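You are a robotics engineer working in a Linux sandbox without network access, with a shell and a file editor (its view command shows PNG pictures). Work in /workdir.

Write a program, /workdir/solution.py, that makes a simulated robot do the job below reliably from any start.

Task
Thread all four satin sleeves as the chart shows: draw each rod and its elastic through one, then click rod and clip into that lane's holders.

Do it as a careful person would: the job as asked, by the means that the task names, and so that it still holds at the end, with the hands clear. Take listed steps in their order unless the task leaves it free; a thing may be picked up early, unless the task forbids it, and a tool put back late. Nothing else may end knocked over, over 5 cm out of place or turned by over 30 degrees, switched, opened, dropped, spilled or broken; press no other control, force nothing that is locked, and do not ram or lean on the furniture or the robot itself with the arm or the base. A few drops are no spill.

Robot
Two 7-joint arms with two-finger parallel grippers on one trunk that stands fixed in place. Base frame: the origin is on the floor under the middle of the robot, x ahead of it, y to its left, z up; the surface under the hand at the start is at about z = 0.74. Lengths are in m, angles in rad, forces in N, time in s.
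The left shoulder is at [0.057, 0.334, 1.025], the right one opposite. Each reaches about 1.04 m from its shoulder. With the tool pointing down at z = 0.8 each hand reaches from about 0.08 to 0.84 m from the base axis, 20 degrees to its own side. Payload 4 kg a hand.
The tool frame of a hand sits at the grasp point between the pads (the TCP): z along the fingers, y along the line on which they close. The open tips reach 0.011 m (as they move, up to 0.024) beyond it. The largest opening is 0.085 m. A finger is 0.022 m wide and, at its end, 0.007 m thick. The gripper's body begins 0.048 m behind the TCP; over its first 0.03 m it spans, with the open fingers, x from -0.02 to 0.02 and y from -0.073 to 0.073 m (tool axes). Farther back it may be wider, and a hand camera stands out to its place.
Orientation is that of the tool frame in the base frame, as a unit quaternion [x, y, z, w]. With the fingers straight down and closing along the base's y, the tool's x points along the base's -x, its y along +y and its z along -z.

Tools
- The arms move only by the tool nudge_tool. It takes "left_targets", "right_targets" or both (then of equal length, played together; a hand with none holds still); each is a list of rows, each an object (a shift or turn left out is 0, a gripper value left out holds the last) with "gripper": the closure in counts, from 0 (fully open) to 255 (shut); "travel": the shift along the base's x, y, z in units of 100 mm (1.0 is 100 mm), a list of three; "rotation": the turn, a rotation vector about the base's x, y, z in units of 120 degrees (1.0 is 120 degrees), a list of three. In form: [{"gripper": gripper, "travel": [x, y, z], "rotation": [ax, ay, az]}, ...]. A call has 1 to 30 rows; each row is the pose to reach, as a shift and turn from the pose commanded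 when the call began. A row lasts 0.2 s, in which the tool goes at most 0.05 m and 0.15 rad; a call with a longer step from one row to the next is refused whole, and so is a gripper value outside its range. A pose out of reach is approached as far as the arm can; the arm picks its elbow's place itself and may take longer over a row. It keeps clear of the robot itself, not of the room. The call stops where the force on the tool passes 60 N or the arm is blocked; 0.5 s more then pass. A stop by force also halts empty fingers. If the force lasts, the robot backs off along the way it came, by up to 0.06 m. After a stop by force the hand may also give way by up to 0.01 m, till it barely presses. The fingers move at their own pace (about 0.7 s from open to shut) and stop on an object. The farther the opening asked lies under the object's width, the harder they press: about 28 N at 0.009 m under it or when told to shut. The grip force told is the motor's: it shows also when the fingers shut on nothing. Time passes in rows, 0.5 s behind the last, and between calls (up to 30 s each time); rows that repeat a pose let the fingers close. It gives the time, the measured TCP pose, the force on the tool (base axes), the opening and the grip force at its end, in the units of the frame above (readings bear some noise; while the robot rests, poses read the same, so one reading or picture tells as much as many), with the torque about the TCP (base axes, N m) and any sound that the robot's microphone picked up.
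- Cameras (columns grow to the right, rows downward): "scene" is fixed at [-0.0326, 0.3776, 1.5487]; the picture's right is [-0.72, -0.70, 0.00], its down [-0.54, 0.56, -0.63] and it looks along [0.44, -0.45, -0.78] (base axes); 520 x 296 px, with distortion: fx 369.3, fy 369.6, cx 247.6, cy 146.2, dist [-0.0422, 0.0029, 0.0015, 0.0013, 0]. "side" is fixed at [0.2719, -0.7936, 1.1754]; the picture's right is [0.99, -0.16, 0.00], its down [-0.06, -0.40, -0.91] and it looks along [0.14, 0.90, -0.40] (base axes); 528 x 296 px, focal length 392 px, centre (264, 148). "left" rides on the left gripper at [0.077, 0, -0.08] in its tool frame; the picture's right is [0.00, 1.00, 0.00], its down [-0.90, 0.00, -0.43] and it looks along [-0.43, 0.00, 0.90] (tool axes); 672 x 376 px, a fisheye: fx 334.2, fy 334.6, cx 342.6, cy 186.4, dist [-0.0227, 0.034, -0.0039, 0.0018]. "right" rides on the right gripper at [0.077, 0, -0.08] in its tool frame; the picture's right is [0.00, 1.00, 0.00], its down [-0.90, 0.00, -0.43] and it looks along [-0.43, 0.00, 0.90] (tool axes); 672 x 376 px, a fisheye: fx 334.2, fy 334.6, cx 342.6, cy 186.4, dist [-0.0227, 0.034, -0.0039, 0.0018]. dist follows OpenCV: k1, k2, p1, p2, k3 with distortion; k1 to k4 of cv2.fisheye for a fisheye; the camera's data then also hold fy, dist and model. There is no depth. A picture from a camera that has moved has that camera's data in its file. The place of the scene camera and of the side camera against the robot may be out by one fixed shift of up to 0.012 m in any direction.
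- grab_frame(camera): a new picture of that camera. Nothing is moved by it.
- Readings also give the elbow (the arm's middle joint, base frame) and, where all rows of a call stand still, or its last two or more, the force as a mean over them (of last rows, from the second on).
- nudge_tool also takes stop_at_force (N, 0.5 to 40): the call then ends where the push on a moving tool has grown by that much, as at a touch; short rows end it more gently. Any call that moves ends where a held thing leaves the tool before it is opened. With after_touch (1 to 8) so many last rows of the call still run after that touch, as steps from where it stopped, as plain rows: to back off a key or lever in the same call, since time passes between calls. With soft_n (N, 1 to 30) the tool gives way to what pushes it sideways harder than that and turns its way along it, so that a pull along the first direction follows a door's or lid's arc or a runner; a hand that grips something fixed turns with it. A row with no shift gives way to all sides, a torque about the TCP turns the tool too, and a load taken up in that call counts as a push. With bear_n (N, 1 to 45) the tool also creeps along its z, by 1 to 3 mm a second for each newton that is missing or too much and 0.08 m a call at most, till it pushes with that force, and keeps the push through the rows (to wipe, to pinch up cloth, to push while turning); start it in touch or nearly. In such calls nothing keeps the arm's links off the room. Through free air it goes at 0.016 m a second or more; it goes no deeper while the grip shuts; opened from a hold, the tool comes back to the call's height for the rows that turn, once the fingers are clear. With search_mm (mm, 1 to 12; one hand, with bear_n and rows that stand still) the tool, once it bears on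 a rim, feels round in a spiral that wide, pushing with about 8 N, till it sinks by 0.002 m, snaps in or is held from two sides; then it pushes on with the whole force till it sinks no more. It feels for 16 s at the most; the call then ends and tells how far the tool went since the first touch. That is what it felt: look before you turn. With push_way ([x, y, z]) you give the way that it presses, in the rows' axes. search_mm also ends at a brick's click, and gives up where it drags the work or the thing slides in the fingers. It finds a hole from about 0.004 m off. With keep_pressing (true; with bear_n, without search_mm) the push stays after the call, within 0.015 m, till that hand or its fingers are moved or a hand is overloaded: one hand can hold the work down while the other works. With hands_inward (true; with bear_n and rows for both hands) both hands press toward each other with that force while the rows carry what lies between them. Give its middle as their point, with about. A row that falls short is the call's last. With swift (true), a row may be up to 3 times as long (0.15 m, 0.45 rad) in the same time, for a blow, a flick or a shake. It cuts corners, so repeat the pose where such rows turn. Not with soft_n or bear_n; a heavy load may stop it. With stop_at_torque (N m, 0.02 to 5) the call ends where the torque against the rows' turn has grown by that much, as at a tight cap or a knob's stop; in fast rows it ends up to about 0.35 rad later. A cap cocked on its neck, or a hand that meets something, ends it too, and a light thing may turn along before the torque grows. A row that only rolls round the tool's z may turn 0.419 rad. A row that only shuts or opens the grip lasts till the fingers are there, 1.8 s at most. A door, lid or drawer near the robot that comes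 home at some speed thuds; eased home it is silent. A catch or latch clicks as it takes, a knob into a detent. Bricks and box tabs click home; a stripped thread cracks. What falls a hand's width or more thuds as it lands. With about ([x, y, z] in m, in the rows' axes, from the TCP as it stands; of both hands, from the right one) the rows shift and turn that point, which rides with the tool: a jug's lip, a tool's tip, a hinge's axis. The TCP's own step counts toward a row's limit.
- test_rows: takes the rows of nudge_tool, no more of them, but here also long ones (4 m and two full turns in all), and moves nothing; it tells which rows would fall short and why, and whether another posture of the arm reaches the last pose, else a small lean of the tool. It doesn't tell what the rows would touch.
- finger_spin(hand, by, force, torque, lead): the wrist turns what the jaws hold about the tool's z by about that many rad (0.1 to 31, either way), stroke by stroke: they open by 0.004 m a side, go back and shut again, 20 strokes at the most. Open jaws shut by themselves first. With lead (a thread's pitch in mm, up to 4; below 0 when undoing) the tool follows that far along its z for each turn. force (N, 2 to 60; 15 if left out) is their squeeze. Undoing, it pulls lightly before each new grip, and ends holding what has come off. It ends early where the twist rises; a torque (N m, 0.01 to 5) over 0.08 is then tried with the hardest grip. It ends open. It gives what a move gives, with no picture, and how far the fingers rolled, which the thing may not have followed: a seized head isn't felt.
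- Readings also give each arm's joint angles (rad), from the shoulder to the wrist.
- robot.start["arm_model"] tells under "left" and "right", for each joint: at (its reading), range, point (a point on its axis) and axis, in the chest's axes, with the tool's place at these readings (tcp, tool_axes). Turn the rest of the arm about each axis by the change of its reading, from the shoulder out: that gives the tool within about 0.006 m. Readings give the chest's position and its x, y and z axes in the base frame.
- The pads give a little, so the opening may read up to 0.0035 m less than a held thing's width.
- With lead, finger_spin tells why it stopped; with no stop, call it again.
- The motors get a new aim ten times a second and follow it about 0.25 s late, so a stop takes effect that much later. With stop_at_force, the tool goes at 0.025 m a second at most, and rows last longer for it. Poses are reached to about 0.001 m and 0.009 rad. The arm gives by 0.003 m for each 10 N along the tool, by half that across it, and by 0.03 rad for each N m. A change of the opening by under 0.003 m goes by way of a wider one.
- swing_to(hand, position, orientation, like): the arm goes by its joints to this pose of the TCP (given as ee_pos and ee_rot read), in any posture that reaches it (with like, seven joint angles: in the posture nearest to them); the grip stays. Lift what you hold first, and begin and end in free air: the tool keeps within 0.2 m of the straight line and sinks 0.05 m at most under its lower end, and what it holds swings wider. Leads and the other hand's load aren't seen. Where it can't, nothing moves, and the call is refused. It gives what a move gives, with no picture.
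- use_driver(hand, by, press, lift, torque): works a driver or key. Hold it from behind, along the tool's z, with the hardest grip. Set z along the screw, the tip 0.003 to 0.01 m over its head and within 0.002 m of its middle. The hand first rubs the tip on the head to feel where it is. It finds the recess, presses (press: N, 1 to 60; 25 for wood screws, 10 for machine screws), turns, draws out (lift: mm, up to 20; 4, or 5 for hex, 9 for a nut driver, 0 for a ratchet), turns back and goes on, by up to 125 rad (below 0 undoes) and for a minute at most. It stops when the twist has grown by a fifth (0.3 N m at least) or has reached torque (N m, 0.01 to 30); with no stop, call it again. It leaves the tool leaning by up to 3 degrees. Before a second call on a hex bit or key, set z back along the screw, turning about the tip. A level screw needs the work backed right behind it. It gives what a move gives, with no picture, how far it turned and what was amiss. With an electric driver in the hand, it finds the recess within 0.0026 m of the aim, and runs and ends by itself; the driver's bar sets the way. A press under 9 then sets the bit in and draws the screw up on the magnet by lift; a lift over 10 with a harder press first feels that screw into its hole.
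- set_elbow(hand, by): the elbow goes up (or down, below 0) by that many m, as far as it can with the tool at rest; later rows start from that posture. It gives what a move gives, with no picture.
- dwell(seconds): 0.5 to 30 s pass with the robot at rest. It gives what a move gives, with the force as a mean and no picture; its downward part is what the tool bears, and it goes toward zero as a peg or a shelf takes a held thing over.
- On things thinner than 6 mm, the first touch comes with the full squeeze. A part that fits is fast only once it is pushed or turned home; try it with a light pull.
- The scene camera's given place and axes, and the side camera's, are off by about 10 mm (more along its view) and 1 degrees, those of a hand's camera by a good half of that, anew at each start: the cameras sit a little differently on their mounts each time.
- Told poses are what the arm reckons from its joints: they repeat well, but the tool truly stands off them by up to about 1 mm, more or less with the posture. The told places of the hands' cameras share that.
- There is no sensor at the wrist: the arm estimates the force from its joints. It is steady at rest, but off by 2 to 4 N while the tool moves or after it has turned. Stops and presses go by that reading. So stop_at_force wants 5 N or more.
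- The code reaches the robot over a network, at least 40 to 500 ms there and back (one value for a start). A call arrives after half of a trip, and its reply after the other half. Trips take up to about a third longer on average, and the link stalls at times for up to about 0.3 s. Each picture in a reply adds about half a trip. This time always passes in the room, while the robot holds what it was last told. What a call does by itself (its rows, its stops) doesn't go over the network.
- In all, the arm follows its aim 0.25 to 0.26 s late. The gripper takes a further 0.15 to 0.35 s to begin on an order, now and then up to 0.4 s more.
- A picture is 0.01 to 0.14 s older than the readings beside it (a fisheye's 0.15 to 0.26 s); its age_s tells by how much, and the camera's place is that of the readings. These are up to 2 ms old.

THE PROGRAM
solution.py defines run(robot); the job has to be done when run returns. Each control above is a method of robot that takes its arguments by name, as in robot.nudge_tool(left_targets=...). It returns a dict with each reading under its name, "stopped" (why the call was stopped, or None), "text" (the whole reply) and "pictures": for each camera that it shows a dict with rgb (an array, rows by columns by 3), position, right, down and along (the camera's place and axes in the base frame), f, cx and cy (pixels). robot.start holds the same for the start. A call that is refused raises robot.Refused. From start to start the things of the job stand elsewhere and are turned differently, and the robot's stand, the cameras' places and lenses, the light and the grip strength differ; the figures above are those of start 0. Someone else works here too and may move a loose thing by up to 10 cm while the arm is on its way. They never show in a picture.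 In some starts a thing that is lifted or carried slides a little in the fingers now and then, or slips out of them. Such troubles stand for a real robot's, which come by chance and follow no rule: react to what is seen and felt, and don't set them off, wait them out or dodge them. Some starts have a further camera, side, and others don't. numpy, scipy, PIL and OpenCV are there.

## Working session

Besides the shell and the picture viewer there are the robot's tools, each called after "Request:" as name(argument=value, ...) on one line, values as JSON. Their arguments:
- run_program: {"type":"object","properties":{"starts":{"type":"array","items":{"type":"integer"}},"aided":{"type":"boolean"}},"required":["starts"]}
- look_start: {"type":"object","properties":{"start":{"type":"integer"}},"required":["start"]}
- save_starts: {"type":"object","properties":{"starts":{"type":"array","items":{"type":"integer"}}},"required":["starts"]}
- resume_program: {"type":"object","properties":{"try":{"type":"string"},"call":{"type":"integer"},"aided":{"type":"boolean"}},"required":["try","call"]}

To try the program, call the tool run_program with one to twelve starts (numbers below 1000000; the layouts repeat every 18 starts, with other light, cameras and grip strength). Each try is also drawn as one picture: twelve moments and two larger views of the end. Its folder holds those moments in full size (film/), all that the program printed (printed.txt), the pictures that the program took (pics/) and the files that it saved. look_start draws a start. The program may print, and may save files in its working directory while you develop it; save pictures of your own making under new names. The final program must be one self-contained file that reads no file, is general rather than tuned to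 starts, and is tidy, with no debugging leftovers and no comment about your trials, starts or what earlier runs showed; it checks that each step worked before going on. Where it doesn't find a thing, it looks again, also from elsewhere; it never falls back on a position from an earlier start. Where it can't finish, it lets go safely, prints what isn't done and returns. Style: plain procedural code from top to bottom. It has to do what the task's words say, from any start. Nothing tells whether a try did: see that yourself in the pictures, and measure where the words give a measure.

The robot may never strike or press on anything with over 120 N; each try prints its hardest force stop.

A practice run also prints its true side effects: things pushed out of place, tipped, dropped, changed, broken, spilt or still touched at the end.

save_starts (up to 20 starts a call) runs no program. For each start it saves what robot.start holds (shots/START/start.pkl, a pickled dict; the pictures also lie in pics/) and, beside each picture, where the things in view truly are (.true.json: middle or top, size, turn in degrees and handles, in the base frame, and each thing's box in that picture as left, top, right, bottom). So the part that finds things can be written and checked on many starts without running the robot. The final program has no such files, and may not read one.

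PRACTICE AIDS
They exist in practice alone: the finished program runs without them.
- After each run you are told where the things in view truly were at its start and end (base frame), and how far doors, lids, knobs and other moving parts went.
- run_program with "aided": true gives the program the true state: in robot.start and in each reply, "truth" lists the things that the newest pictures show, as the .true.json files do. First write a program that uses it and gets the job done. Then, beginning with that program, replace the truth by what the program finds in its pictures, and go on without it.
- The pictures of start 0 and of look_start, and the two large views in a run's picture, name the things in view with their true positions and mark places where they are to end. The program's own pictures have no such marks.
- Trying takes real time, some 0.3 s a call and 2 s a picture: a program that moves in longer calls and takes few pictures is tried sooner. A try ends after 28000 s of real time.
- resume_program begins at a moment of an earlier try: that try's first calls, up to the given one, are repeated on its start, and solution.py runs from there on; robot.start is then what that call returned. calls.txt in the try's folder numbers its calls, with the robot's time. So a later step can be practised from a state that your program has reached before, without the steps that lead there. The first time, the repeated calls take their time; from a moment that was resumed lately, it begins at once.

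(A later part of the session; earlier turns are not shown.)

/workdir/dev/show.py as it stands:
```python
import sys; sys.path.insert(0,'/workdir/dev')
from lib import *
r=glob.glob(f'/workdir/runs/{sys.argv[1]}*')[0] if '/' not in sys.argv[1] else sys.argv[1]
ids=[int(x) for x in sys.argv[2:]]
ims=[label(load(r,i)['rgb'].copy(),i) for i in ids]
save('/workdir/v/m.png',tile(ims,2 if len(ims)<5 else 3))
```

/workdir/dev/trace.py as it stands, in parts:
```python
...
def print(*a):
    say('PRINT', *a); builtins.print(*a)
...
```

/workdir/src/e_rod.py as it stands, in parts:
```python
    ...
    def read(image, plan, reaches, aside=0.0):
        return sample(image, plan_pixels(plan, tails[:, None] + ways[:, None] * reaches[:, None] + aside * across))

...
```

```bash
cd /workdir; grep -n 'view\|fit_clip\|refit\|^>' runs/033_start14/log.txt | sed -n '/feed_rod 1/,$p' | cut -c1-60 | tr '\n' ';' | cut -c1-1700; echo; sed -n '/> press_clip 3/,/> turn_clip/p' runs/033_start4/log.txt | head -48 | cut -c1-130
```

```text
288:> feed_rod 1 2;293:   . view 46 left;295:   . view 47 left;299:   . view 48 left;301:   . view 49 left;306:   . view 50 left;308:   . view 51 left;311:> grip_rod 0.045;314:   . view 52 left;320:> land_clip -0.05 0.32;325:> push_rod_in 1;332:> push_rod_on 1 0.017;341:> take_clip 1;343:   . view 53 left;345:   . view 54 left;346:  = fit_clip clip [-43.1, 305.1, 46.9] yaw -102 tilt 109;347:> push_clip_over;353:   . view 55 left;355:   . view 56 left;356:  = fit_clip clip [-47.9, 340.7, 47.4] yaw -70 tilt 109 ;357:> push_clip_over;363:   . view 57 left;365:   . view 58 left;366:  = fit_clip clip [-48.6, 340.1, 46.9] yaw -74 tilt 109 ;367:> push_clip_over;373:   . view 59 left;375:   . view 60 left;376:  = fit_clip clip [-48.7, 339.4, 46.2] yaw -73 tilt 108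 ;377:> push_clip_over;383:   . view 61 left;385:   . view 62 left;386:  = fit_clip clip [-46.0, 328.9, 46.9] yaw -75 tilt 109 ;387:> push_clip_over;393:   . view 63 left;395:   . view 64 left;396:  = fit_clip clip [-61.3, 370.6, 0.6] yaw 104 tilt 0 sc ;399:   . view 65 left;400:  = refit_clip clip [-60.6, 375.1, 7.5] yaw 103 tilt 23 ;402:> recover;404:> take_clip 1;406:   . view 66 left;408:   . view 67 left;409:  = fit_clip clip [-61.1, 370.5, 1.3] yaw 104 tilt 0 sc ;412:   . view 68 left;413:  = refit_clip clip [-60.7, 374.3, 7.1] yaw 103 tilt 17 ;415:> recover;417:> take_clip 1;419:   . view 69 left;421:   . view 70 left;422:  = fit_clip clip [-60.6, 370.6, -0.1] yaw 104 tilt 1 sc;425:   . view 71 left;426:  = refit_clip clip [-59.0, 367.8, -1.5] yaw 104 tilt 1 ;428:> recover;430:> take_clip 1;432:   . view 72 left;434:   . view 73 left;435:  = fit_clip clip [-61.2, 370.3, 1.9] yaw 104 tilt 0 sc ;438:   . view 74 lef

> press_clip 3
   . 148.8 l [137.0, 99.0, 69.7] [90.0, -2.0, -10.0] F [-0.5, -1.0, -0.2] w 0.0125 e 0.3  
   . view 24 left
  = refit_clip clip [141.6, 66.3, 20.7] yaw -88 tilt 3 sc 0.63 0.69 err [1.2, 2.2, -2.2] true -88.0 3
  = fit_jig [[419.0, -191.7, 752.0, -12.5], 0.6879]
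   . 150.2 l [136.1, 94.3, 64.7] [87.0, 0.0, -11.0] F [-1.2, 1.5, -0.9] w 0.0125 e 0.28  
   . 151.9 l [136.3, 95.0, 55.7] [87.0, 0.0, -11.0] F [1.2, -0.6, 0.6] w 0.0125 e 0.28  
   . 153.1 l [136.5, 94.7, 54.4] [87.0, 0.0, -11.0] F [-0.6, 0.2, 2.8] w 0.0125 e 0.28  
   . 154.3 l [136.7, 94.6, 54.3] [87.0, 0.0, -11.0] F [0.9, -0.4, 3.9] w 0.0125 e 0.28  
   . 155.5 l [136.7, 94.5, 54.0] [87.0, 0.0, -11.0] F [-2.1, 1.0, 4.6] w 0.0125 e 0.28  
   . 156.7 l [136.9, 94.3, 53.8] [87.0, 0.0, -11.0] F [-1.1, 0.9, 9.9] w 0.0125 e 0.28  
   . 158.0 l [136.2, 94.8, 68.8] [87.0, 0.0, -11.0] F [-2.2, -0.5, -0.9] w 0.0125 e 0.29  
   . view 25 left
  = refit_clip clip [140.3, 65.0, 16.4] yaw -90 tilt 0 sc 0.61 0.64 err [2.1, 2.0, -4.0] true -90.0 1
  = fit_jig [[419.2, -191.9, 752.0, -12.4], 0.6879]
   . 159.4 l [136.4, 95.7, 66.3] [86.0, 0.0, -11.0] F [-0.8, 1.1, -1.2] w 0.0125 e 0.29  
   . 161.2 l [136.3, 95.6, 57.2] [86.0, 0.0, -11.0] F [0.4, 1.0, 2.0] w 0.0125 e 0.28  
   . 162.3 l [136.6, 95.4, 55.2] [86.0, 0.0, -11.0] F [-0.2, -0.9, -1.0] w 0.0125 e 0.28  
   . 163.5 l [136.5, 95.2, 54.0] [86.0, 0.0, -11.0] F [0.7, 0.7, 4.1] w 0.0125 e 0.28  
   . 164.7 l [136.7, 95.0, 53.7] [86.0, 0.0, -11.0] F [-0.9, -0.1, 3.5] w 0.0125 e 0.28  
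   . 165.9 l [136.8, 94.8, 53.6] [86.0, 0.0, -11.0] F [0.4, 0.0, 5.1] w 0.0125 e 0.28  
   . 167.3 l [135.1, 95.7, 70.3] [86.0, 0.0, -11.0] F [0.5, -1.3, -1.5] w 0.0125 e 0.29  
   . view 26 left
  = refit_clip clip [138.8, 65.0, 19.6] yaw -90 tilt 0 sc 0.64 0.66 err [2.0, 1.9, -2.9] true -91.0 1
  = fit_jig [[419.1, -191.7, 752.0, -12.3], 0.7431]
   . 168.6 l [134.5, 95.5, 65.2] [85.0, -0.0, -11.0] F [-0.1, 1.6, -0.1] w 0.0125 e 0.29  
   . 170.4 l [134.9, 95.8, 56.6] [85.0, -0.0, -11.0] F [0.0, -4.7, 1.3] w 0.012 e 0.29  
   . 171.6 l [135.4, 95.9, 55.8] [85.0, -0.0, -11.0] F [2.6, 2.4, 4.9] w 0.012 e 0.29  
   . 172.7 l [136.3, 96.1, 54.7] [85.0, -0.0, -11.0] F [4.9, 0.5, 2.9] w 0.012 e 0.29  
   . 173.9 l [136.3, 96.4, 54.3] [85.0, -0.0, -11.0] F [2.5, 1.3, 8.1] w 0.012 e 0.29  
   . 175.1 l [135.9, 96.2, 53.9] [85.0, -0.0, -11.0] F [-0.3, 2.6, 8.2] w 0.012 e 0.28  
   . 176.5 l [135.6, 95.6, 68.2] [85.0, -0.0, -11.0] F [-1.0, -0.1, -3.8] w 0.0015 e 0.29  
   . view 27 left
  = refit_clip clip [153.8, 70.5, 12.1] yaw -69 tilt 18 sc 0.28 0.30 err [10.4, 5.0, -11.8] true -45.0 60
PRINT white lane: the clip isn't in the hand as it should be
> recover
   . 178.5 l [135.7, 95.5, 68.8] [85.0, -0.0, -11.0] F [-1.3, 1.9, -2.1] w 0.02 e 0.29  
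   . 179.5 l [135.3, 95.9, 110.9] [85.0, -0.0, -11.0] F [-1.5, 1.2, -3.6] w 0.02 e 0.3  
> take_clip 3
   . 181.2 l [99.5, 74.7, 110.3] [89.0, 0.0, 0.0] F [-0.5, -0.6, -0.4] w 0.0848 e 0.29  
   . view 28 left
   . 182.5 l [150.3, 75.0, 109.4] [89.0, 0.0, -6.0] F [-1.9, 2.0, -2.4] w 0.0848 e 0.28  
   . view 29 left
  = fit_clip clip [126.8, 74.9, 7.3] yaw -102 tilt 12 sc 0.73 0.97 err [1.9, 2.4, -2.1] true -101.0 13
> turn_clip 3
> press_clip 3
   . 309.6 l [137.0, 97.4, 66.8] [90.0, 0.0, -10.0] F [0.9, -1.4, -2.0] w 0.0125 e 0.3  
   . view 46 left
```

```bash
cd /workdir; cat > dev/t_press.py <<'E'
import sys,re
for r in sys.argv[1:]:
    L=open(r+'/log.txt').read().split('\n'); out=[]
    for i,l in enumerate(L):
        if l.startswith('> press_clip'):
            s=''; j=i+1; n=0
            while not L[j].startswith(('>','PRINT')):
                if 'refit' in L[j]: n+=1; e=re.search(r'err (\[.*?\])',L[j]); e=e.group(1) if e else ''
                if 'heard' in L[j] and ('snap' in L[j] or 'click' in L[j]):
                    m=re.search(r'l \[.*?, .*?, (.*?)\].*F \[.*?, .*?, (.*?)\]',L[j]); s='w%s F%s'%m.groups()
                j+=1
            out.append('L%s n%d %s %s'%(l[-1],n,s or 'FAIL',e.replace(' ','')))
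    print(r[5:],' | '.join(out))
E
python dev/t_press.py runs/03[23]_*; grep -h heard runs/03[23]_*/log.txt | sed 's/.*heard/heard/' | cut -c1-50 | sort | uniq -c; python dev/show.py runs/033_start14 57 58 63 65
```

```text
032_start1 L3 n1 w55.7 F2.2 [-1.9,1.0,-0.9] | L2 n1 w56.3 F2.5 [-2.1,0.3,0.9] | L1 n1 w55.8 F5.2 [-1.8,-0.4,0.3] | L0 n1 w54.6 F5.0 [-2.1,1.2,-0.4]
032_start10 L3 n1 w55.5 F5.4 [-1.7,-0.1,1.8] | L2 n1 w56.0 F7.0 [-0.9,-1.4,3.0] | L1 n1 w56.0 F2.8 [-1.0,1.5,0.3] | L0 n1 w56.2 F5.2 [-1.4,0.2,0.3]
032_start11 L3 n1 w54.2 F2.4 [0.4,1.9,-1.4] | L2 n1 w54.5 F0.8 [-0.0,0.5,-1.0] | L1 n1 w54.0 F4.7 [-0.2,0.6,-1.6] | L0 n1 w54.6 F3.1 [-0.5,0.5,-0.8]
032_start3 L3 n1 w54.1 F3.2 [0.2,1.0,0.8] | L2 n1 w54.6 F4.6 [-0.2,1.5,0.8] | L1 n1 w55.0 F2.2 [-0.4,2.4,-1.4] | L0 n1 w54.6 F2.7 [-0.5,1.4,0.1]
032_start4 L3 n1 w54.3 F1.6 [1.6,1.3,-0.6] | L2 n1 w54.2 F1.9 [1.2,1.1,-0.4] | L1 n1 w53.0 F1.8 [0.4,0.8,-0.5]
032_start5 L3 n1 w54.7 F3.4 [-0.3,0.7,-0.8] | L2 n1 w55.0 F1.0 [0.5,0.9,0.3] | L1 n1 w54.8 F1.8 [-0.3,0.0,-0.2] | L0 n1 w54.9 F3.9 [-0.2,-0.7,1.2]
032_start6 L3 n1 w56.6 F2.7 [-0.5,1.2,-0.2] | L2 n1 w55.8 F2.4 [-1.4,0.5,-1.0] | L1 n1 w53.7 F4.5 [-0.8,0.9,-1.2] | L0 n2 w55.3 F0.7 [-1.5,1.4,-1.8]
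032_start9 L3 n5 FAIL [-0.5,0.5,-3.8] | L3 n4 w53.6 F3.3 [-1.2,1.1,-3.3] | L2 n1 w54.3 F9.1 [-0.9,-1.6,1.4] | L1 n1 w54.3 F2.7 [-1.2,0.0,-0.8] | L0 n1 w53.7 F3.1 [-1.8,-0.9,-0.3]
033_start12 L3 n1 w54.1 F4.7 [-1.8,0.9,-0.4] | L2 n1 w54.8 F0.6 [-1.1,1.6,-0.6] | L1 n1 w53.3 F1.4 [-1.0,1.2,-2.3] | L0 n1 w53.7 F1.6 [-1.1,1.1,-1.5]
033_start13 L3 n1 w56.1 F3.8 [-0.3,0.9,0.6] | L2 n1 w56.2 F3.7 [-0.1,0.4,0.7] | L1 n1 w55.3 F3.9 [-0.6,2.2,-0.7] | L0 n1 w56.1 F4.5 [-0.3,1.1,0.3]
033_start14 L3 n1 w55.6 F2.1 [-0.5,0.5,1.0] | L2 n1 w54.5 F3.7 [0.4,0.4,0.9]
033_start15 L3 n1 w54.1 F2.6 [0.2,0.4,0.7] | L2 n1 w54.4 F4.4 [-0.4,-1.0,1.7] | L1 n1 w54.5 F3.7 [-0.0,-0.4,-0.8] | L0 n1 w54.1 F3.3 [-0.9,1.2,-0.6]
033_start16 L3 n3 w55.6 F1.1 [-0.4,1.9,-2.9] | L2 n1 w55.9 F3.7 [-0.6,-0.2,0.4] | L1 n4 w55.7 F1.1 [-0.4,2.0,-2.9] | L0 n4 w52.6 F1.8 [0.1,1.4,-2.4]
033_start17 L3 n1 w55.9 F3.3 [-1.6,1.9,-1.1] | L2 n1 w54.3 F2.5 [-1.3,0.5,1.0] | L1 n1 w56.0 F3.3 [-0.9,2.2,-2.2] | L0 n1 w53.6 F1.9 [-1.3,2.1,-1.0]
033_start2 L3 n1 w56.3 F3.9 [-0.8,1.4,-1.3] | L2 n1 w54.8 F3.9 [-0.8,1.0,0.2] | L1 n1 w52.7 F2.0 [-1.1,1.0,-0.6] | L0 n1 w55.4 F2.3 [-1.4,1.8,-0.5]
033_start4 L3 n4 FAIL [10.4,5.0,-11.8] | L3 n1 w53.7 F2.2 [1.6,0.6,-2.3] | L2 n1 w55.0 F4.0 [1.0,-0.2,0.9] | L1 n1 w55.5 F4.8 [0.9,0.4,-0.3] | L0 n1 w57.2 F2.7 [1.1,0.0,0.2]
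033_start7 L3 n1 w55.2 F2.4 [0.6,0.5,0.8] | L2 n1 w55.0 F4.3 [1.1,0.9,-0.0] | L1 n1 w55.3 F4.0 [0.9,0.8,0.8] | L0 n1 w55.0 F1.5 [1.0,0.8,0.1]
     15 heard: pop']
    145 heard: snap']
      2 heard: thud']
```

View /workdir/v/m.png

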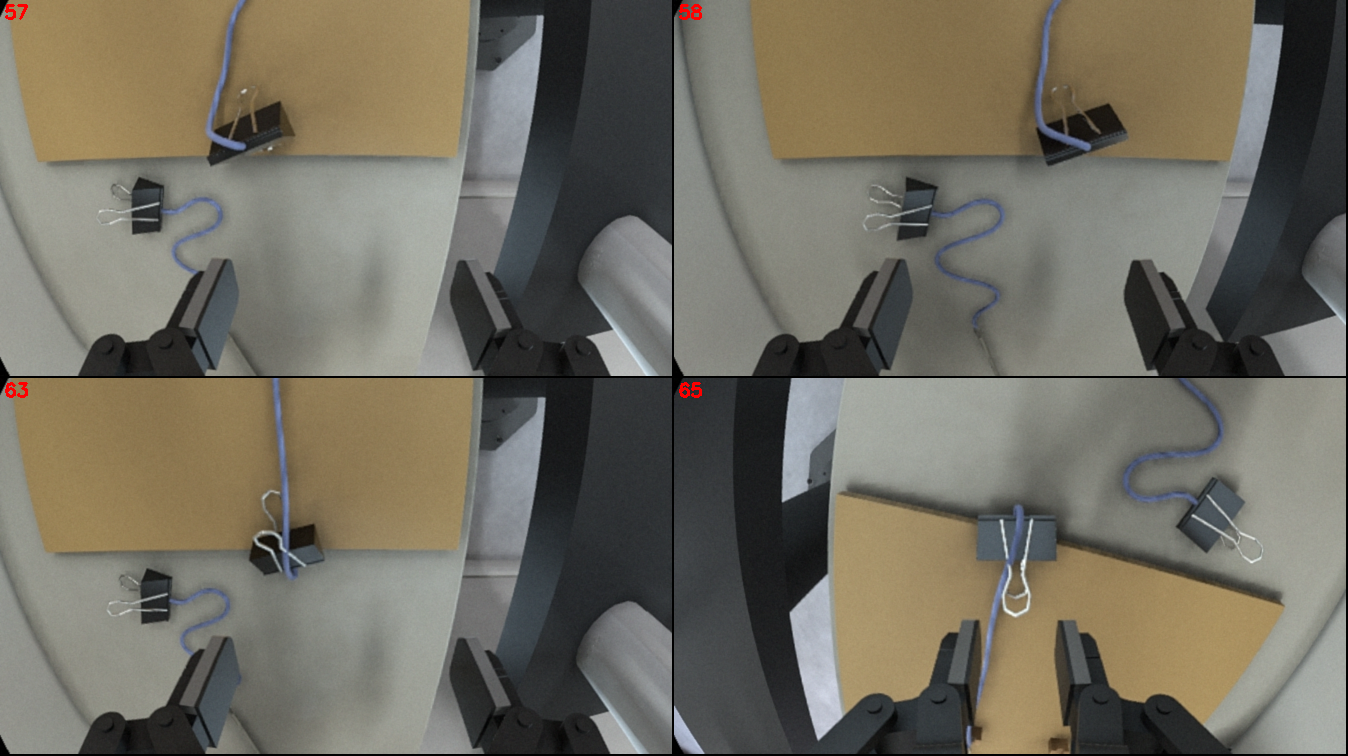

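```bash
cd /workdir; for f in runs/03[23]_*/log.txt; do awk -v f=$f '/^>/{s=$2" "$3} /heard: (pop|snap)/{ match($0,/heard: [a-z]*/); printf "%s[%s %s %s] ", (n++?"":substr(f,6,11)" "), s, $3, substr($0,RSTART+7,RLENGTH-7)} END{print ""}' $f | grep pop | sed 's/press_//g; s/ snap//g'; done; grep -h -B4 -A3 'heard: pop' runs/033_start16/log.txt runs/033_start15/log.txt | cut -c1-130 | head -40
```

```text
032_start11 [clip 3 l] [rod 3 r] [clip 2 l] [rod 2 r] [clip 1 l] [rod 1 r] [clip 0 l] [lay_rod 0 r] [roll_rod 0 r pop] [rod 0 r] 
032_start3/ [clip 3 l] [lay_rod 3 r] [roll_rod 3 r pop] [rod 3 r] [clip 2 l] [rod 2 r] [clip 1 l] [roll_rod 1 r] [roll_rod 1 r pop] [rod 1 r] [clip 0 l] [rod 0 r] 
032_start5/ [clip 3 l] [lay_rod 3 r] [roll_rod 3 r pop] [rod 3 r] [clip 2 l] [rod 2 r] [clip 1 l] [rod 1 r] [clip 0 l] [rod 0 r] 
032_start9/ [clip 3 l] [rod 3 r] [clip 2 l] [rod 2 r] [clip 1 l] [lay_rod 1 r] [roll_rod 1 r pop] [rod 1 r] [clip 0 l] [lay_rod 0 r] [roll_rod 0 r pop] [rod 0 r] 
033_start12 [clip 3 l] [rod 3 r] [clip 2 l] [rod 2 r] [clip 1 l] [rod 1 r] [clip 0 l] [lay_rod 0 r] [roll_rod 0 r pop] [rod 0 r] 
033_start13 [clip 3 l] [lay_rod 3 r] [roll_rod 3 r pop] [rod 3 r] [clip 2 l] [rod 2 r] [clip 1 l] [rod 1 r] [clip 0 l] [rod 0 r] 
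033_start16 [clip 3 l] [lay_rod 3 r] [roll_rod 3 r pop] [rod 3 r] [clip 2 l] [rod 2 r] [clip 1 l] [rod 1 r] [clip 0 l] [roll_rod 0 r] [roll_rod 0 r pop] [rod 0 r] 
033_start17 [clip 3 l] [rod 3 r] [clip 2 l] [rod 2 r] [clip 1 l] [lay_rod 1 r] [roll_rod 1 r pop] [rod 1 r] [clip 0 l] [lay_rod 0 r] [roll_rod 0 r pop] [rod 0 r] 
033_start4/ [clip 3 l] [rod 3 r] [clip 2 l] [rod 2 r] [clip 1 l] [roll_rod 1 r] [roll_rod 1 r pop] [rod 1 r] [clip 0 l] [rod 0 r] 
033_start7/ [clip 3 l] [rod 3 r] [clip 2 l] [roll_rod 2 r] [roll_rod 2 r pop] [rod 2 r] [clip 1 l] [roll_rod 1 r] [roll_rod 1 r pop] [rod 1 r] [clip 0 l] [rod 0 r] 
   . 214.9 r [100.6, -210.9, 76.0] [-90.0, 0.0, 0.0] F [-0.1, 1.0, 2.3] w 0.0123 e -0.19  
   . 215.7 r [101.3, -211.1, 61.4] [-90.0, 0.0, 0.0] F [0.8, 1.0, 3.1] w 0.0123 e -0.19  
   . 217.6 r [100.9, -210.7, 35.8] [-90.0, 0.0, 0.0] F [0.4, -0.7, -0.4] w 0.0123 e -0.19  
   . 219.2 r [100.8, -210.7, 35.7] [-90.0, 0.0, 0.0] F [-0.1, -0.9, 0.0] w 0.0048 e -0.19  
   . 220.7 r [100.7, -210.8, 38.8] [-90.0, 0.0, 0.0] F [-0.7, -0.4, -1.1] w 0.0048 e -0.19  ['heard: pop']
> press_rod 3
   . 221.5 r [100.8, -210.9, 37.6] [-90.0, 0.0, 0.0] F [-0.7, -0.4, -0.6] w 0.0048 e -0.19  
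   . 222.8 r [100.6, -210.6, 35.6] [-90.0, -1.0, -0.0] F [-1.3, -0.1, 3.1] w 0.0048 e -0.18  ['heard: snap']
--
   . 792.2 r [-127.3, -223.6, 73.8] [-90.0, 17.0, 0.0] F [1.6, -1.1, -0.4] w 0.0132 e -0.32  
   . 793.1 r [-127.3, -223.3, 59.5] [-90.0, 17.0, 0.0] F [-0.1, -1.5, 1.4] w 0.0132 e -0.33  
   . 795.0 r [-127.1, -216.0, 35.2] [-90.0, 17.0, 0.0] F [-0.9, -0.2, -0.7] w 0.0132 e -0.35  
   . 796.6 r [-127.1, -215.9, 35.6] [-90.0, 17.0, 0.0] F [-0.6, -0.2, -0.7] w 0.0048 e -0.35  ['heard: snap']
   . 798.0 r [-127.1, -216.1, 38.2] [-90.0, 17.0, 0.0] F [-0.2, -0.7, -2.3] w 0.0048 e -0.34  ['heard: pop']
> press_rod 0
   . 798.9 r [-127.1, -215.8, 37.0] [-90.0, 17.0, 0.0] F [0.4, -0.7, -1.5] w 0.0048 e -0.34  
   . 800.1 r [-127.3, -215.7, 35.7] [-90.0, 16.0, 0.0] F [-1.0, 1.1, 4.5] w 0.0048 e -0.34  ['heard: snap']
```

```bash
cd /workdir; awk '/^> press_clip [103]/{p=1} /^> lay_rod/{p=0} p' runs/033_start16/log.txt | grep -v 'view\|fit_jig' | sed 's/ w 0.012. e 0...//; s/^   \. [0-9.]* l//' | cut -c1-120 | awk '/refit/{printf "\n%s\n",$0; next} /^>/{print; next} {split($0,a,"[][]"); split(a[2],p,","); split(a[6],f,","); printf " (%s,%s,%s F%s)%s", p[1],p[2],p[3],f[3], (index($0,"snap")?" SNAP":"")}'; echo; grep -h 'fit_jig' runs/033_start16/log.txt | tail -3
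```

```text
> press_clip 3
 (139.3, 98.4, 68.1 F -0.5)
  = refit_clip clip [138.8, 67.5, 15.3] yaw -90 tilt 2 sc 0.64 0.68 err [-0.1, 2.2, -3.5] true -90.0 1
 (138.6, 97.6, 65.9 F -0.6) (138.9, 97.5, 56.5 F 1.0) (139.2, 97.1, 55.2 F 0.6) (138.7, 97.4, 54.7 F 1.7) (139.1, 97.1, 54.6 F 6.0) (139.6, 97.5, 53.9 F 9.0) (138.2, 97.7, 69.2 F 0.4)
  = refit_clip clip [139.1, 64.4, 18.3] yaw -89 tilt 2 sc 0.65 0.73 err [-0.7, 2.1, -2.9] true -90.0 4
 (139.7, 96.9, 66.3 F 0.7) (139.7, 96.8, 57.1 F 0.5) (139.8, 96.5, 55.0 F 0.2) (139.8, 96.3, 54.7 F 0.8) (139.8, 96.3, 54.5 F 5.0) (140.1, 96.4, 54.2 F 7.3) (139.0, 96.5, 70.2 F -0.3)
  = refit_clip clip [139.0, 64.2, 19.1] yaw -90 tilt 1 sc 0.63 0.73 err [-0.4, 1.9, -2.9] true -90.0 3
 (137.1, 96.8, 65.6 F 0.2) (137.5, 96.7, 57.2 F 0.1) (137.9, 96.9, 55.6 F 1.1) SNAP (137.0, 96.6, 54.9 F 0.7) (136.3, 96.9, 109.6 F -0.5)> press_clip 1
 (-10.9, 97.0, 69.4 F -0.7)
  = refit_clip clip [-12.5, 67.0, 15.0] yaw -89 tilt 2 sc 0.62 0.69 err [-0.2, 2.0, -3.8] true -89.0 3
 (-12.6, 96.6, 68.3 F -1.2) (-12.3, 96.8, 58.5 F 1.7) (-13.0, 97.0, 56.6 F -0.7) (-12.7, 96.5, 55.5 F 1.9) (-12.7, 96.4, 55.4 F 4.0) (-12.3, 96.1, 55.2 F 6.9) (-13.5, 96.3, 72.0 F -2.4)
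  = refit_clip clip [-13.3, 64.3, 19.3] yaw -89 tilt 2 sc 0.63 0.67 err [-1.1, 1.1, -3.5] true -89.0 4
 (-9.9, 97.0, 66.4 F -1.7) (-9.3, 96.0, 59.3 F 2.9) (-10.1, 96.5, 56.1 F 1.9) (-10.2, 96.6, 55.8 F 4.7) (-10.2, 96.4, 55.6 F 7.0) (-10.4, 96.4, 55.1 F 9.0) (-10.6, 96.5, 71.2 F -2.5)
  = refit_clip clip [-12.5, 65.4, 17.8] yaw -89 tilt 2 sc 0.63 0.68 err [-0.1, 2.6, -3.8] true -90.0 4
 (-13.8, 96.1, 68.0 F -1.1) (-14.3, 95.9, 58.6 F 0.7) (-13.4, 95.9, 56.3 F -0.1) (-13.3, 95.4, 55.3 F 2.9) (-13.3, 95.5, 55.0 F 5.4) (-13.2, 95.5, 54.9 F 7.1) (-12.8, 96.2, 71.8 F -1.6)
  = refit_clip clip [-13.5, 64.6, 19.7] yaw -91 tilt 1 sc 0.63 0.64 err [-0.4, 2.0, -2.9] true -90.0 3
 (-11.9, 97.7, 65.8 F -0.9) (-12.1, 97.9, 56.8 F 0.0) (-12.3, 97.8, 55.7 F 1.1) SNAP (-11.5, 98.1, 54.8 F -0.3) (-11.7, 98.5, 110.1 F -1.3)> press_clip 0
 (-89.0, 98.5, 67.0 F 0.4)
  = refit_clip clip [-88.1, 67.2, 14.9] yaw -84 tilt 4 sc 0.58 0.71 err [-0.5, 1.7, -3.5] true -84.0 4
 (-90.1, 98.7, 64.8 F -0.5) (-90.1, 98.8, 56.1 F 1.3) (-89.7, 98.3, 53.9 F -0.9) (-89.6, 98.1, 53.3 F 3.4) (-89.5, 98.1, 53.2 F 4.7) (-89.5, 98.4, 52.9 F 9.6) (-89.6, 99.0, 69.0 F 0.2)
  = refit_clip clip [-88.6, 64.2, 20.2] yaw -89 tilt 2 sc 0.63 0.70 err [-0.2, 0.7, -0.4] true -90.0 4
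 (-87.8, 101.0, 61.5 F 0.9) (-87.7, 101.1, 52.8 F 0.5) (-88.0, 101.2, 52.5 F 4.5) (-88.4, 101.6, 51.9 F 8.6) (-88.2, 101.9, 51.5 F 10.4) (-87.7, 103.5, 50.2 F 13.4) (-88.8, 101.7, 65.5 F -1.2)
  = refit_clip clip [-87.6, 62.4, 22.0] yaw -88 tilt 9 sc 0.58 0.70 err [0.2, 1.2, -2.4] true -89.0 11
 (-91.4, 97.2, 62.8 F -1.2) (-89.9, 97.1, 54.2 F 2.1) (-90.1, 97.2, 52.2 F 1.6) (-90.1, 96.9, 52.1 F 4.8) (-90.5, 96.9, 52.1 F 7.5) (-90.5, 96.9, 52.0 F 11.9) (-90.2, 97.4, 66.6 F -0.5)
  = refit_clip clip [-88.0, 65.0, 18.0] yaw -88 tilt 1 sc 0.57 0.66 err [0.1, 1.4, -2.4] true -89.0 3
 (-90.5, 99.6, 62.3 F 0.0) (-90.1, 99.5, 54.1 F -0.4) (-90.1, 99.1, 52.6 F 1.8) SNAP (-89.9, 99.0, 51.5 F -0.2) (-90.2, 99.5, 110.7 F -1.2)
  = fit_jig [[421.2, -170.0, 752.1, 8.6], 0.6931]
  = fit_jig [[421.2, -170.1, 752.1, 5.8], 0.8127]
  = fit_jig [[420.8, -169.8, 752.1, 7.0], 0.8319]
```

```bash
cd /workdir; for f in runs/03[023]_*/log.txt; do awk -v f=$f '/^> take_clip/{printf "%s| ", (n++?"":substr(f,6,11)" ")} /= fit_clip/{match($0,/clip \[[^]]*\]/); split(substr($0,RSTART+6,RLENGTH-7),p,","); printf "%s@%d ", $NF, p[2]} /^> push_clip/{printf "P "} /^> turn_clip/{printf "T "} END{print ""}' $f; done
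```

```text
030_start0/ | 0@198 0@198 | 98@255 P 0@261 | 0@263 | 135@227 135@227 T 0@225 
030_start10 | 7@245 
030_start2/ | 140@222 140@221 T | 140@220 T 0@224 | 0@260 | 108@274 108@277 0@332 0@330 | 29@57 | 98@255 P 98@258 P 0@224 
030_start3/ | 6@269 | 98@238 P 0@243 | 0@42 0@42 | 12@87 | 0@74 
030_start7/ | 135@246 135@246 T 0@244 | 0@212 | 90@226 P 0@231 | 108@289 P | 4@235 4@235 
030_start8/ | 98@203 P 0@194 | 98@211 P 0@212 | 90@211 90@212 P 0@212 | 98@241 P 0@236 
032_start1/ | 98@214 P 44@209 P 30@211 | 90@229 P 0@226 | 0@241 | 98@237 P 0@232 | 98@228 P 0@222 
032_start10 | 8@251 | 98@249 P 77@249 P 4@242 | 0@198 | 90@247 P 0@245 
032_start11 | 18@215 | 98@233 P 0@218 | 0@283 T 0@254 | 98@234 P 0@237 
032_start3/ | 7@229 | 98@236 P 0@232 | 98@234 P 0@230 | 90@226 P 0@230 
032_start4/ | 108@277 P 0@225 | 98@236 P 0@233 | 108@269 P | 93@258 P 0@217 | 135@213 T 135@208 T | 135@208 T | 135@208 T | 135@208 T | 135@208 T | 135@208 T | 135@208 T | 135@208 T 
032_start5/ | 98@246 P 0@245 | 0@248 | 97@264 P 77@268 P 0@258 | 0@244 
032_start6/ | 98@208 P 0@207 | 108@264 P 6@200 | 0@249 | 98@236 P 98@240 P 90@227 P 0@218 
032_start9/ | 5@187 | 98@255 P 5@239 | 135@240 135@239 T 135@239 T 135@228 T 0@230 | 98@241 P 0@232 
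033_start12 | 98@233 P 0@239 | 98@245 P 98@249 P 0@236 | 98@237 P 0@230 | 135@213 T 135@203 T 8@261 
033_start13 | 98@228 P 73@229 P 4@227 | 98@243 P 90@229 P 4@227 | 0@264 | 0@319 0@318 
033_start14 | 83@235 P 7@240 | 0@230 | 108@305 P 108@340 P 108@340 P 108@339 P 108@328 P 0@370 | 0@370 | 0@370 | 0@370 | 0@370 | 0@370 | 0@370 
033_start15 | 0@240 | 90@244 P 0@244 | 90@212 P 0@202 | 90@257 P 0@252 
033_start16 | 98@234 P 98@238 P 6@226 | 110@277 P 0@284 | 90@254 P 0@254 | 98@231 P 0@217 
033_start17 | 1@214 | 135@208 135@208 T 135@212 T 8@275 | 0@210 0@211 | 98@245 P 77@246 P 0@244 
033_start2/ | 0@186 | 135@241 135@241 T 135@220 T 7@280 | 108@284 P 5@228 | 0@273 
033_start4/ | 98@193 P 27@191 | 13@74 T | 13@70 T | 13@71 T | 20@78 T 68@87 P 16@81 | 98@218 P 98@221 P 0@227 | 135@210 135@210 T 6@259 | 98@235 P 0@231 
033_start7/ | 137@230 137@231 T 6@287 | 98@243 P 6@225 | 108@269 P 8@213 | 108@292 P 0@231 
```

```bash
cd /workdir; ls; wc -l src/*.py; cat src/a_head.py src/g_motion.py
```

```text
dev
pics
runs
shots
solution.py
src
src_030
start0
v
   34 src/a_head.py
   98 src/b_camera.py
  214 src/c_jig.py
  150 src/d_clip.py
  198 src/e_rod.py
   43 src/f_eye.py
  273 src/g_motion.py
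   59 src/h_survey.py
  202 src/i_feed.py
  408 src/j_finish.py
 1679 total
"""Thread four sleeves: draw each rod and its elastic through a tube, then click rod and clip home.

The jig frame has its origin in the middle of the board's top face: u runs across the lanes (from
the red to the white one), v along them (from the rod holders to the cradles) and w up.
"""
import itertools
from types import SimpleNamespace

import cv2
import numpy as np
from scipy import ndimage
from scipy.optimize import least_squares
from scipy.spatial import ConvexHull, cKDTree
from scipy.spatial.transform import Rotation

# ---------------------------------------------------------------- sizes of the things (m)

TABLE_Z = 0.74
BOARD_HALF = np.array([0.1672, 0.36])
BOARD_THICK = 0.012
BOARD_BLUENESS = -0.45       # log of blue over red
LANE_COLOURS = ("red", "yellow", "blue", "white")
LANE_U = -0.127 + 0.076 * np.arange(4)
TUBE_W, TUBE_REST_W, TUBE_MOUTH_V, TUBE_END_V = 0.0355, 0.030, 0.040, -0.0385
HOLDER_V, HOLDER_SEAT_W, HOLDER_TOP_W = -0.1755, 0.018, 0.022
TRAY_DU, TRAY_V, TRAY_FLOOR_W = 0.038, 0.0774, 0.006
CRADLE_V, CRADLE_SEAT_W = (0.084, 0.186), 0.0143
CRADLES = np.array([(u + side, v, 0) for u in LANE_U for side in (-0.009, 0.009) for v in CRADLE_V])
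ROD_LENGTH, ROD_RADIUS, EYE_LENGTH, EYE_HALF_WIDTH = 0.15, 0.0025, 0.014, 0.003
SEATED_TAIL_V = HOLDER_V + ROD_LENGTH / 2
CORD_LENGTH, CORD_RADIUS = 0.24, 0.0018
TIP_REACH = 0.024            # how far the shut fingertips reach beyond the TCP
HANDS = ("left", "right")



# ---------------------------------------------------------------- moving the hands
# A pose is (x, y, z, yaw, lean_x, lean_y): the tool points down, is turned by yaw about the
# vertical and is then leant by a level rotation vector. Yaw is kept unwrapped, like the wrist joint.

DOWN = Rotation.from_quat([0, 1, 0, 0])
SHOULDER = {"left": np.array([0.057, 0.334, 1.025]), "right": np.array([0.057, -0.334, 1.025])}
WRIST_BEHIND_TCP, WRIST_RANGE, YAW_RANGE = 0.3095, (0.275, 0.705), 2.6
WORK_YAW = {"left": np.pi / 2, "right": -np.pi / 2}
HAND_CORNERS = np.vstack([box(-0.02, 0.02, -0.073, 0.073, -0.1, -0.048), box(0.062, 0.097, -0.018, 0.018, -0.11, -0.072)])
WALL_V = 0.73                # the side wall stands a little farther than this
SAFE_W = 0.11                # with the TCP this high, the fingers pass over all that is on the board


class Mishap(Exception):
    """A step didn't work; it may be tried again."""


def orientation(pose):
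    return Rotation.from_rotvec([pose[4], pose[5], 0]) * Rotation.from_rotvec([0, 0, pose[3]]) * DOWN


def bearing(hand, place):
    """The direction from the hand's shoulder to a place."""
    return np.arctan2(place[1] - SHOULDER[hand][1], place[0] - SHOULDER[hand][0])


def near_angle(angle, reference):
    return angle + 2 * np.pi * np.round((reference - angle) / (2 * np.pi))


def middle_yaw(hand, place):
    """The yaw at which the wrist joint is in the middle of its range."""
    return bearing(hand, place) + (np.pi if hand == "left" else -np.pi)


def pose_of(place, axes, yaw_near):
    """The pose of a tool with these axes (as columns), with its yaw unwrapped near yaw_near."""
    swing = np.cross([0, 0, -1], axes[:, 2])
    lean = unit(swing) * np.arctan2(np.linalg.norm(swing), -axes[2, 2])
    upright = Rotation.from_rotvec(-lean).apply(axes[:, 1])
    return np.array([*place, near_angle(np.arctan2(-upright[0], upright[1]), yaw_near), lean[0], lean[1]])


def measured_pose(reading, hand):
    place = np.array(reading[hand + "_ee_pos"], float)
    wrist_joint = reading[hand + "_joint angles"][6]
    yaw_near = middle_yaw(hand, place) + (-wrist_joint if hand == "left" else wrist_joint)
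    return pose_of(place, Rotation.from_quat(reading[hand + "_ee_rot"]).as_matrix(), yaw_near)


def wrist_offset(hand, pose):
    return pose[:3] - WRIST_BEHIND_TCP * orientation(pose).apply([0, 0, 1]) - SHOULDER[hand]


def overreach(hand, pose):
    """How far the wrist would lie beyond the arm's easy reach; below 0 where it is too near."""
    distance = np.linalg.norm(wrist_offset(hand, pose))
    return distance - np.clip(distance, *WRIST_RANGE)


def chart_gap(jig, pose):
    """How far the gripper and its camera keep off the chart that leans behind the last lane."""
    u, v, w = to_jig(jig, orientation(pose).apply(HAND_CORNERS) + pose[:3]).T
    return np.min(np.where(v < 0.3, 0.168 + 0.32 * (w + BOARD_THICK), 0.26) - u)


def upright(cell, hand, place, yaw, depth=0.0):
    """A pose with the tool pointing down at a place that lies depth beyond the TCP.

    The tool leans only as far as the arm's reach and the chart make it.
    """
    pose = np.array([*place, yaw, 0.0, 0.0])
    angle = bearing(hand, place)
    way = np.sign(overreach(hand, pose))
    while np.hypot(*pose[4:]) < 0.6:
        pose[:3] = place - orientation(pose).apply([0, 0, depth])
        if chart_gap(cell.jig, pose) < 0.006:
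            pose[5] -= 0.02
        elif way * overreach(hand, pose) > 0:
            pose[4:] += way * 0.02 * np.array([np.sin(angle), -np.cos(angle)])
        else:
            break
    return pose


def slanting(cell, hand, place, heading, pitch, camera_ahead, depth):
    """A pose whose fingers slant by pitch toward a heading, at a place that lies depth beyond the TCP."""
    yaw = near_angle(heading + np.pi * camera_ahead, middle_yaw(hand, place))
    if not pitch:
        return upright(cell, hand, place, yaw, depth)
    pose = np.array([*place, yaw, pitch * np.sin(heading), -pitch * np.cos(heading)])
    return shifted(pose, -orientation(pose).apply([0, 0, depth]))


def is_easy(cell, hand, pose, slack=0.005):
    """Whether the arm reaches the pose and keeps off the chart and the walls."""
    u, v, w = to_jig(cell.jig, SHOULDER[hand] + wrist_offset(hand, pose))
    return (-slack < overreach(hand, pose) < 0.005 and abs(pose[3] - middle_yaw(hand, pose)) < YAW_RANGE
            and chart_gap(cell.jig, pose) > 0.004 and u < min(0.1 + 0.32 * w, 0.19) and v < WALL_V - 0.1)


def over(cell, hand, place, yaw=None):
    """The upright pose at a place in the jig frame; by default the camera faces away from the tubes."""
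    yaw = WORK_YAW[hand] if yaw is None else yaw
    return upright(cell, hand, to_base(cell.jig, place), cell.jig[3] + yaw)


def fitting_yaw(hand, place, yaw):
    """The yaw, or its opposite where the wrist joint can't turn that far."""
    middle = middle_yaw(hand, place)
    return near_angle(yaw if abs(near_angle(yaw, middle) - middle) < YAW_RANGE else yaw + np.pi, middle)


def grip_on(pose, place, axes):
    """Where a held thing's frame lies in the tool frame."""
    tool = orientation(pose).as_matrix()
    return SimpleNamespace(place=(place - pose[:3]) @ tool, axes=tool.T @ axes)


def held_frame(cell, hand):
    """The place and axes of what the hand holds."""
    tool = orientation(cell.pose[hand]).as_matrix()
    return cell.pose[hand][:3] + tool @ cell.grip[hand].place, tool @ cell.grip[hand].axes


def carrying(grip, hand, place, axes):
    """The pose that brings the frame of a thing, held with this grip, to this place and these axes."""
    tool = axes @ grip.axes.T
    return pose_of(place - tool @ grip.place, tool, middle_yaw(hand, place))


def shifted(pose, shift):
    return np.concatenate([pose[:3] + shift, pose[3:]])


def closure(opening):
    return int(np.clip(round(255 * (1 - opening / 0.085)), 0, 255))


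def play(cell, paths, openings=None, **options):
    """Play lists of poses of equal length, one for each moving hand. Returns why it stopped, or None."""
    count = len(next(iter(paths.values())))
    cell.sounds = ""
    for first in range(0, count, 20):
        arguments = {}
        for hand, path in paths.items():
            origin = cell.pose[hand]
            rows = [{"travel": ((pose - origin)[:3] * 10).tolist(),
                     "rotation": ((orientation(pose) * orientation(origin).inv()).as_rotvec() / np.radians(120)).tolist()}
                    for pose in path[first:first + 20]]
            if openings and hand in openings:
                rows[0]["gripper"] = closure(openings[hand])
            arguments[hand + "_targets"] = rows
        cell.reading = reply = cell.robot.nudge_tool(**arguments, **options)
        cell.sounds += " ".join(line for line in reply["text"].splitlines() if line.startswith("heard"))
        for hand, path in paths.items():
            cell.pose[hand] = path[first:first + 20][-1].copy()
        cell.dropped |= {hand for hand in HANDS if f"({hand} hand): the held thing left" in reply["text"]}
        fell_short = "out of reach" in reply["text"]
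        if reply["stopped"] or fell_short:
            for hand in paths:
                cell.pose[hand] = measured_pose(reply, hand)
            return reply["stopped"] or "out of reach"
    return None


def move(cell, goals, openings=None, step=0.04, hold=0, **options):
    """Move hands along straight lines to their goal poses, then hold for some rows."""
    changes = {hand: goal - cell.pose[hand] for hand, goal in goals.items()}
    count = max(max(1, int(np.ceil(np.linalg.norm(change[:3]) / step)), int(np.ceil(np.linalg.norm(change[3:]) / 0.14)))
                for change in changes.values())
    shares = np.minimum(np.arange(1, count + hold + 1) / count, 1)
    return play(cell, {hand: [cell.pose[hand] + share * change for share in shares] for hand, change in changes.items()},
                openings, **options)


def elbow_offset(cell, hand):
    """How far the elbow stands off the upright plane through shoulder and wrist."""
    across = unit(np.cross([0, 0, 1], wrist_offset(hand, cell.pose[hand])))
    return (np.array(cell.reading[hand + "_elbow"]) - SHOULDER[hand]) @ across


def elbow_room(cell, hand):
    """How far the elbow may still go toward the side wall."""
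    return WALL_V - 0.1 - to_jig(cell.jig, cell.reading[hand + "_elbow"])[1] if cell.jig is not None else 1.0


def raise_elbow(cell, hand):
    """Keep the elbow up, where it is clear of the walls."""
    offset = elbow_offset(cell, hand)
    if abs(offset) > 0.13 or (elbow_room(cell, hand) < 0.13 and offset > 0.04):
        cell.reading = cell.robot.set_elbow(hand=hand, by=0.2)


def take_posture(cell, hand):
    """Bring the arm into its elbow-up posture with the hand facing ahead; it has to be in free air."""
    place, sign = cell.pose[hand][:3], 1 if hand == "left" else -1
    angle = bearing(hand, place)
    like = [-sign * angle, 0.2, 0.0, 1.6, 0.0, 1.35, np.pi + sign * angle]
    if np.abs(np.array(cell.reading[hand + "_joint angles"]) - like).max() > 1.2:
        cell.reading = cell.robot.swing_to(hand=hand, position=place.tolist(), orientation=DOWN.as_quat().tolist(), like=like)
        cell.pose[hand] = measured_pose(cell.reading, hand)
    raise_elbow(cell, hand)


def set_fingers(cell, hand, opening):
    """Open or shut the fingers where the hand stands, and return the opening that they reach."""
    move(cell, {hand: cell.pose[hand]}, {hand: opening}, hold=2)
    return cell.reading[hand + "_width"]


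def follow(cell, paths):
    """Play paths that have to be gone to their end."""
    stop = play(cell, paths)
    if stop:
        raise Mishap(stop)


def go(cell, goals, openings=None, **options):
    """A move that has to end at its goals."""
    stop = move(cell, goals, openings, **options)
    if stop:
        raise Mishap(stop)


def let_go(cell, hand, opening):
    """Open the fingers and draw them back along their own length."""
    cell.grip[hand] = None
    set_fingers(cell, hand, opening)
    go(cell, {hand: shifted(cell.pose[hand], -orientation(cell.pose[hand]).apply([0, 0, 0.025]))}, step=0.0125)


def rise(cell, hand):
    """Lift the hand straight up to the safe height."""
    short = cell.jig[2] + SAFE_W - cell.pose[hand][2]
    if short > 0.015:
        go(cell, {hand: shifted(cell.pose[hand], [0, 0, short])}, step=0.025)


def swivel(cell, hand, goal, opening=None, step=0.04):
    """Go to a pose in stages, raising the elbow between them: it swings out as the tool leans."""
    share = 0
    while share < 1:
        change = goal - cell.pose[hand]
        share = min(1, np.clip(elbow_room(cell, hand), 0.04, 0.22) / (np.hypot(*change[4:]) + 1e-9))
        go(cell, {hand: cell.pose[hand] + share * change}, None if opening is None else {hand: opening}, step=step, hold=1)
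        raise_elbow(cell, hand)
        if elbow_room(cell, hand) < 0 and goal[4] < min(-0.3, cell.pose[hand][4]):
            raise Mishap("the elbow has no room")


def travel(cell, hand, goal, opening=None, step=0.04):
    """Go through free air to a pose at about the safe height or above, and come to rest there."""
    rise(cell, hand)
    swivel(cell, hand, goal, opening, step)


def look(cell, hand):
    """A view from the hand, which has to be at rest."""
    reply = cell.robot.grab_frame(camera=hand)
    view = mount(make_view(reply["pictures"][hand], hand, cell.reading), cell.errors[hand])
    view["free"] = free_mask(view)
    return view if cell.jig is None else mark_colours(view, cell.jig, cell.tint[hand])


def look_from(cell, hand, poses, opening=None, step=0.04):
    views = []
    for pose in poses:
        travel(cell, hand, pose, opening, step)
        views.append(look(cell, hand))
    return views
```

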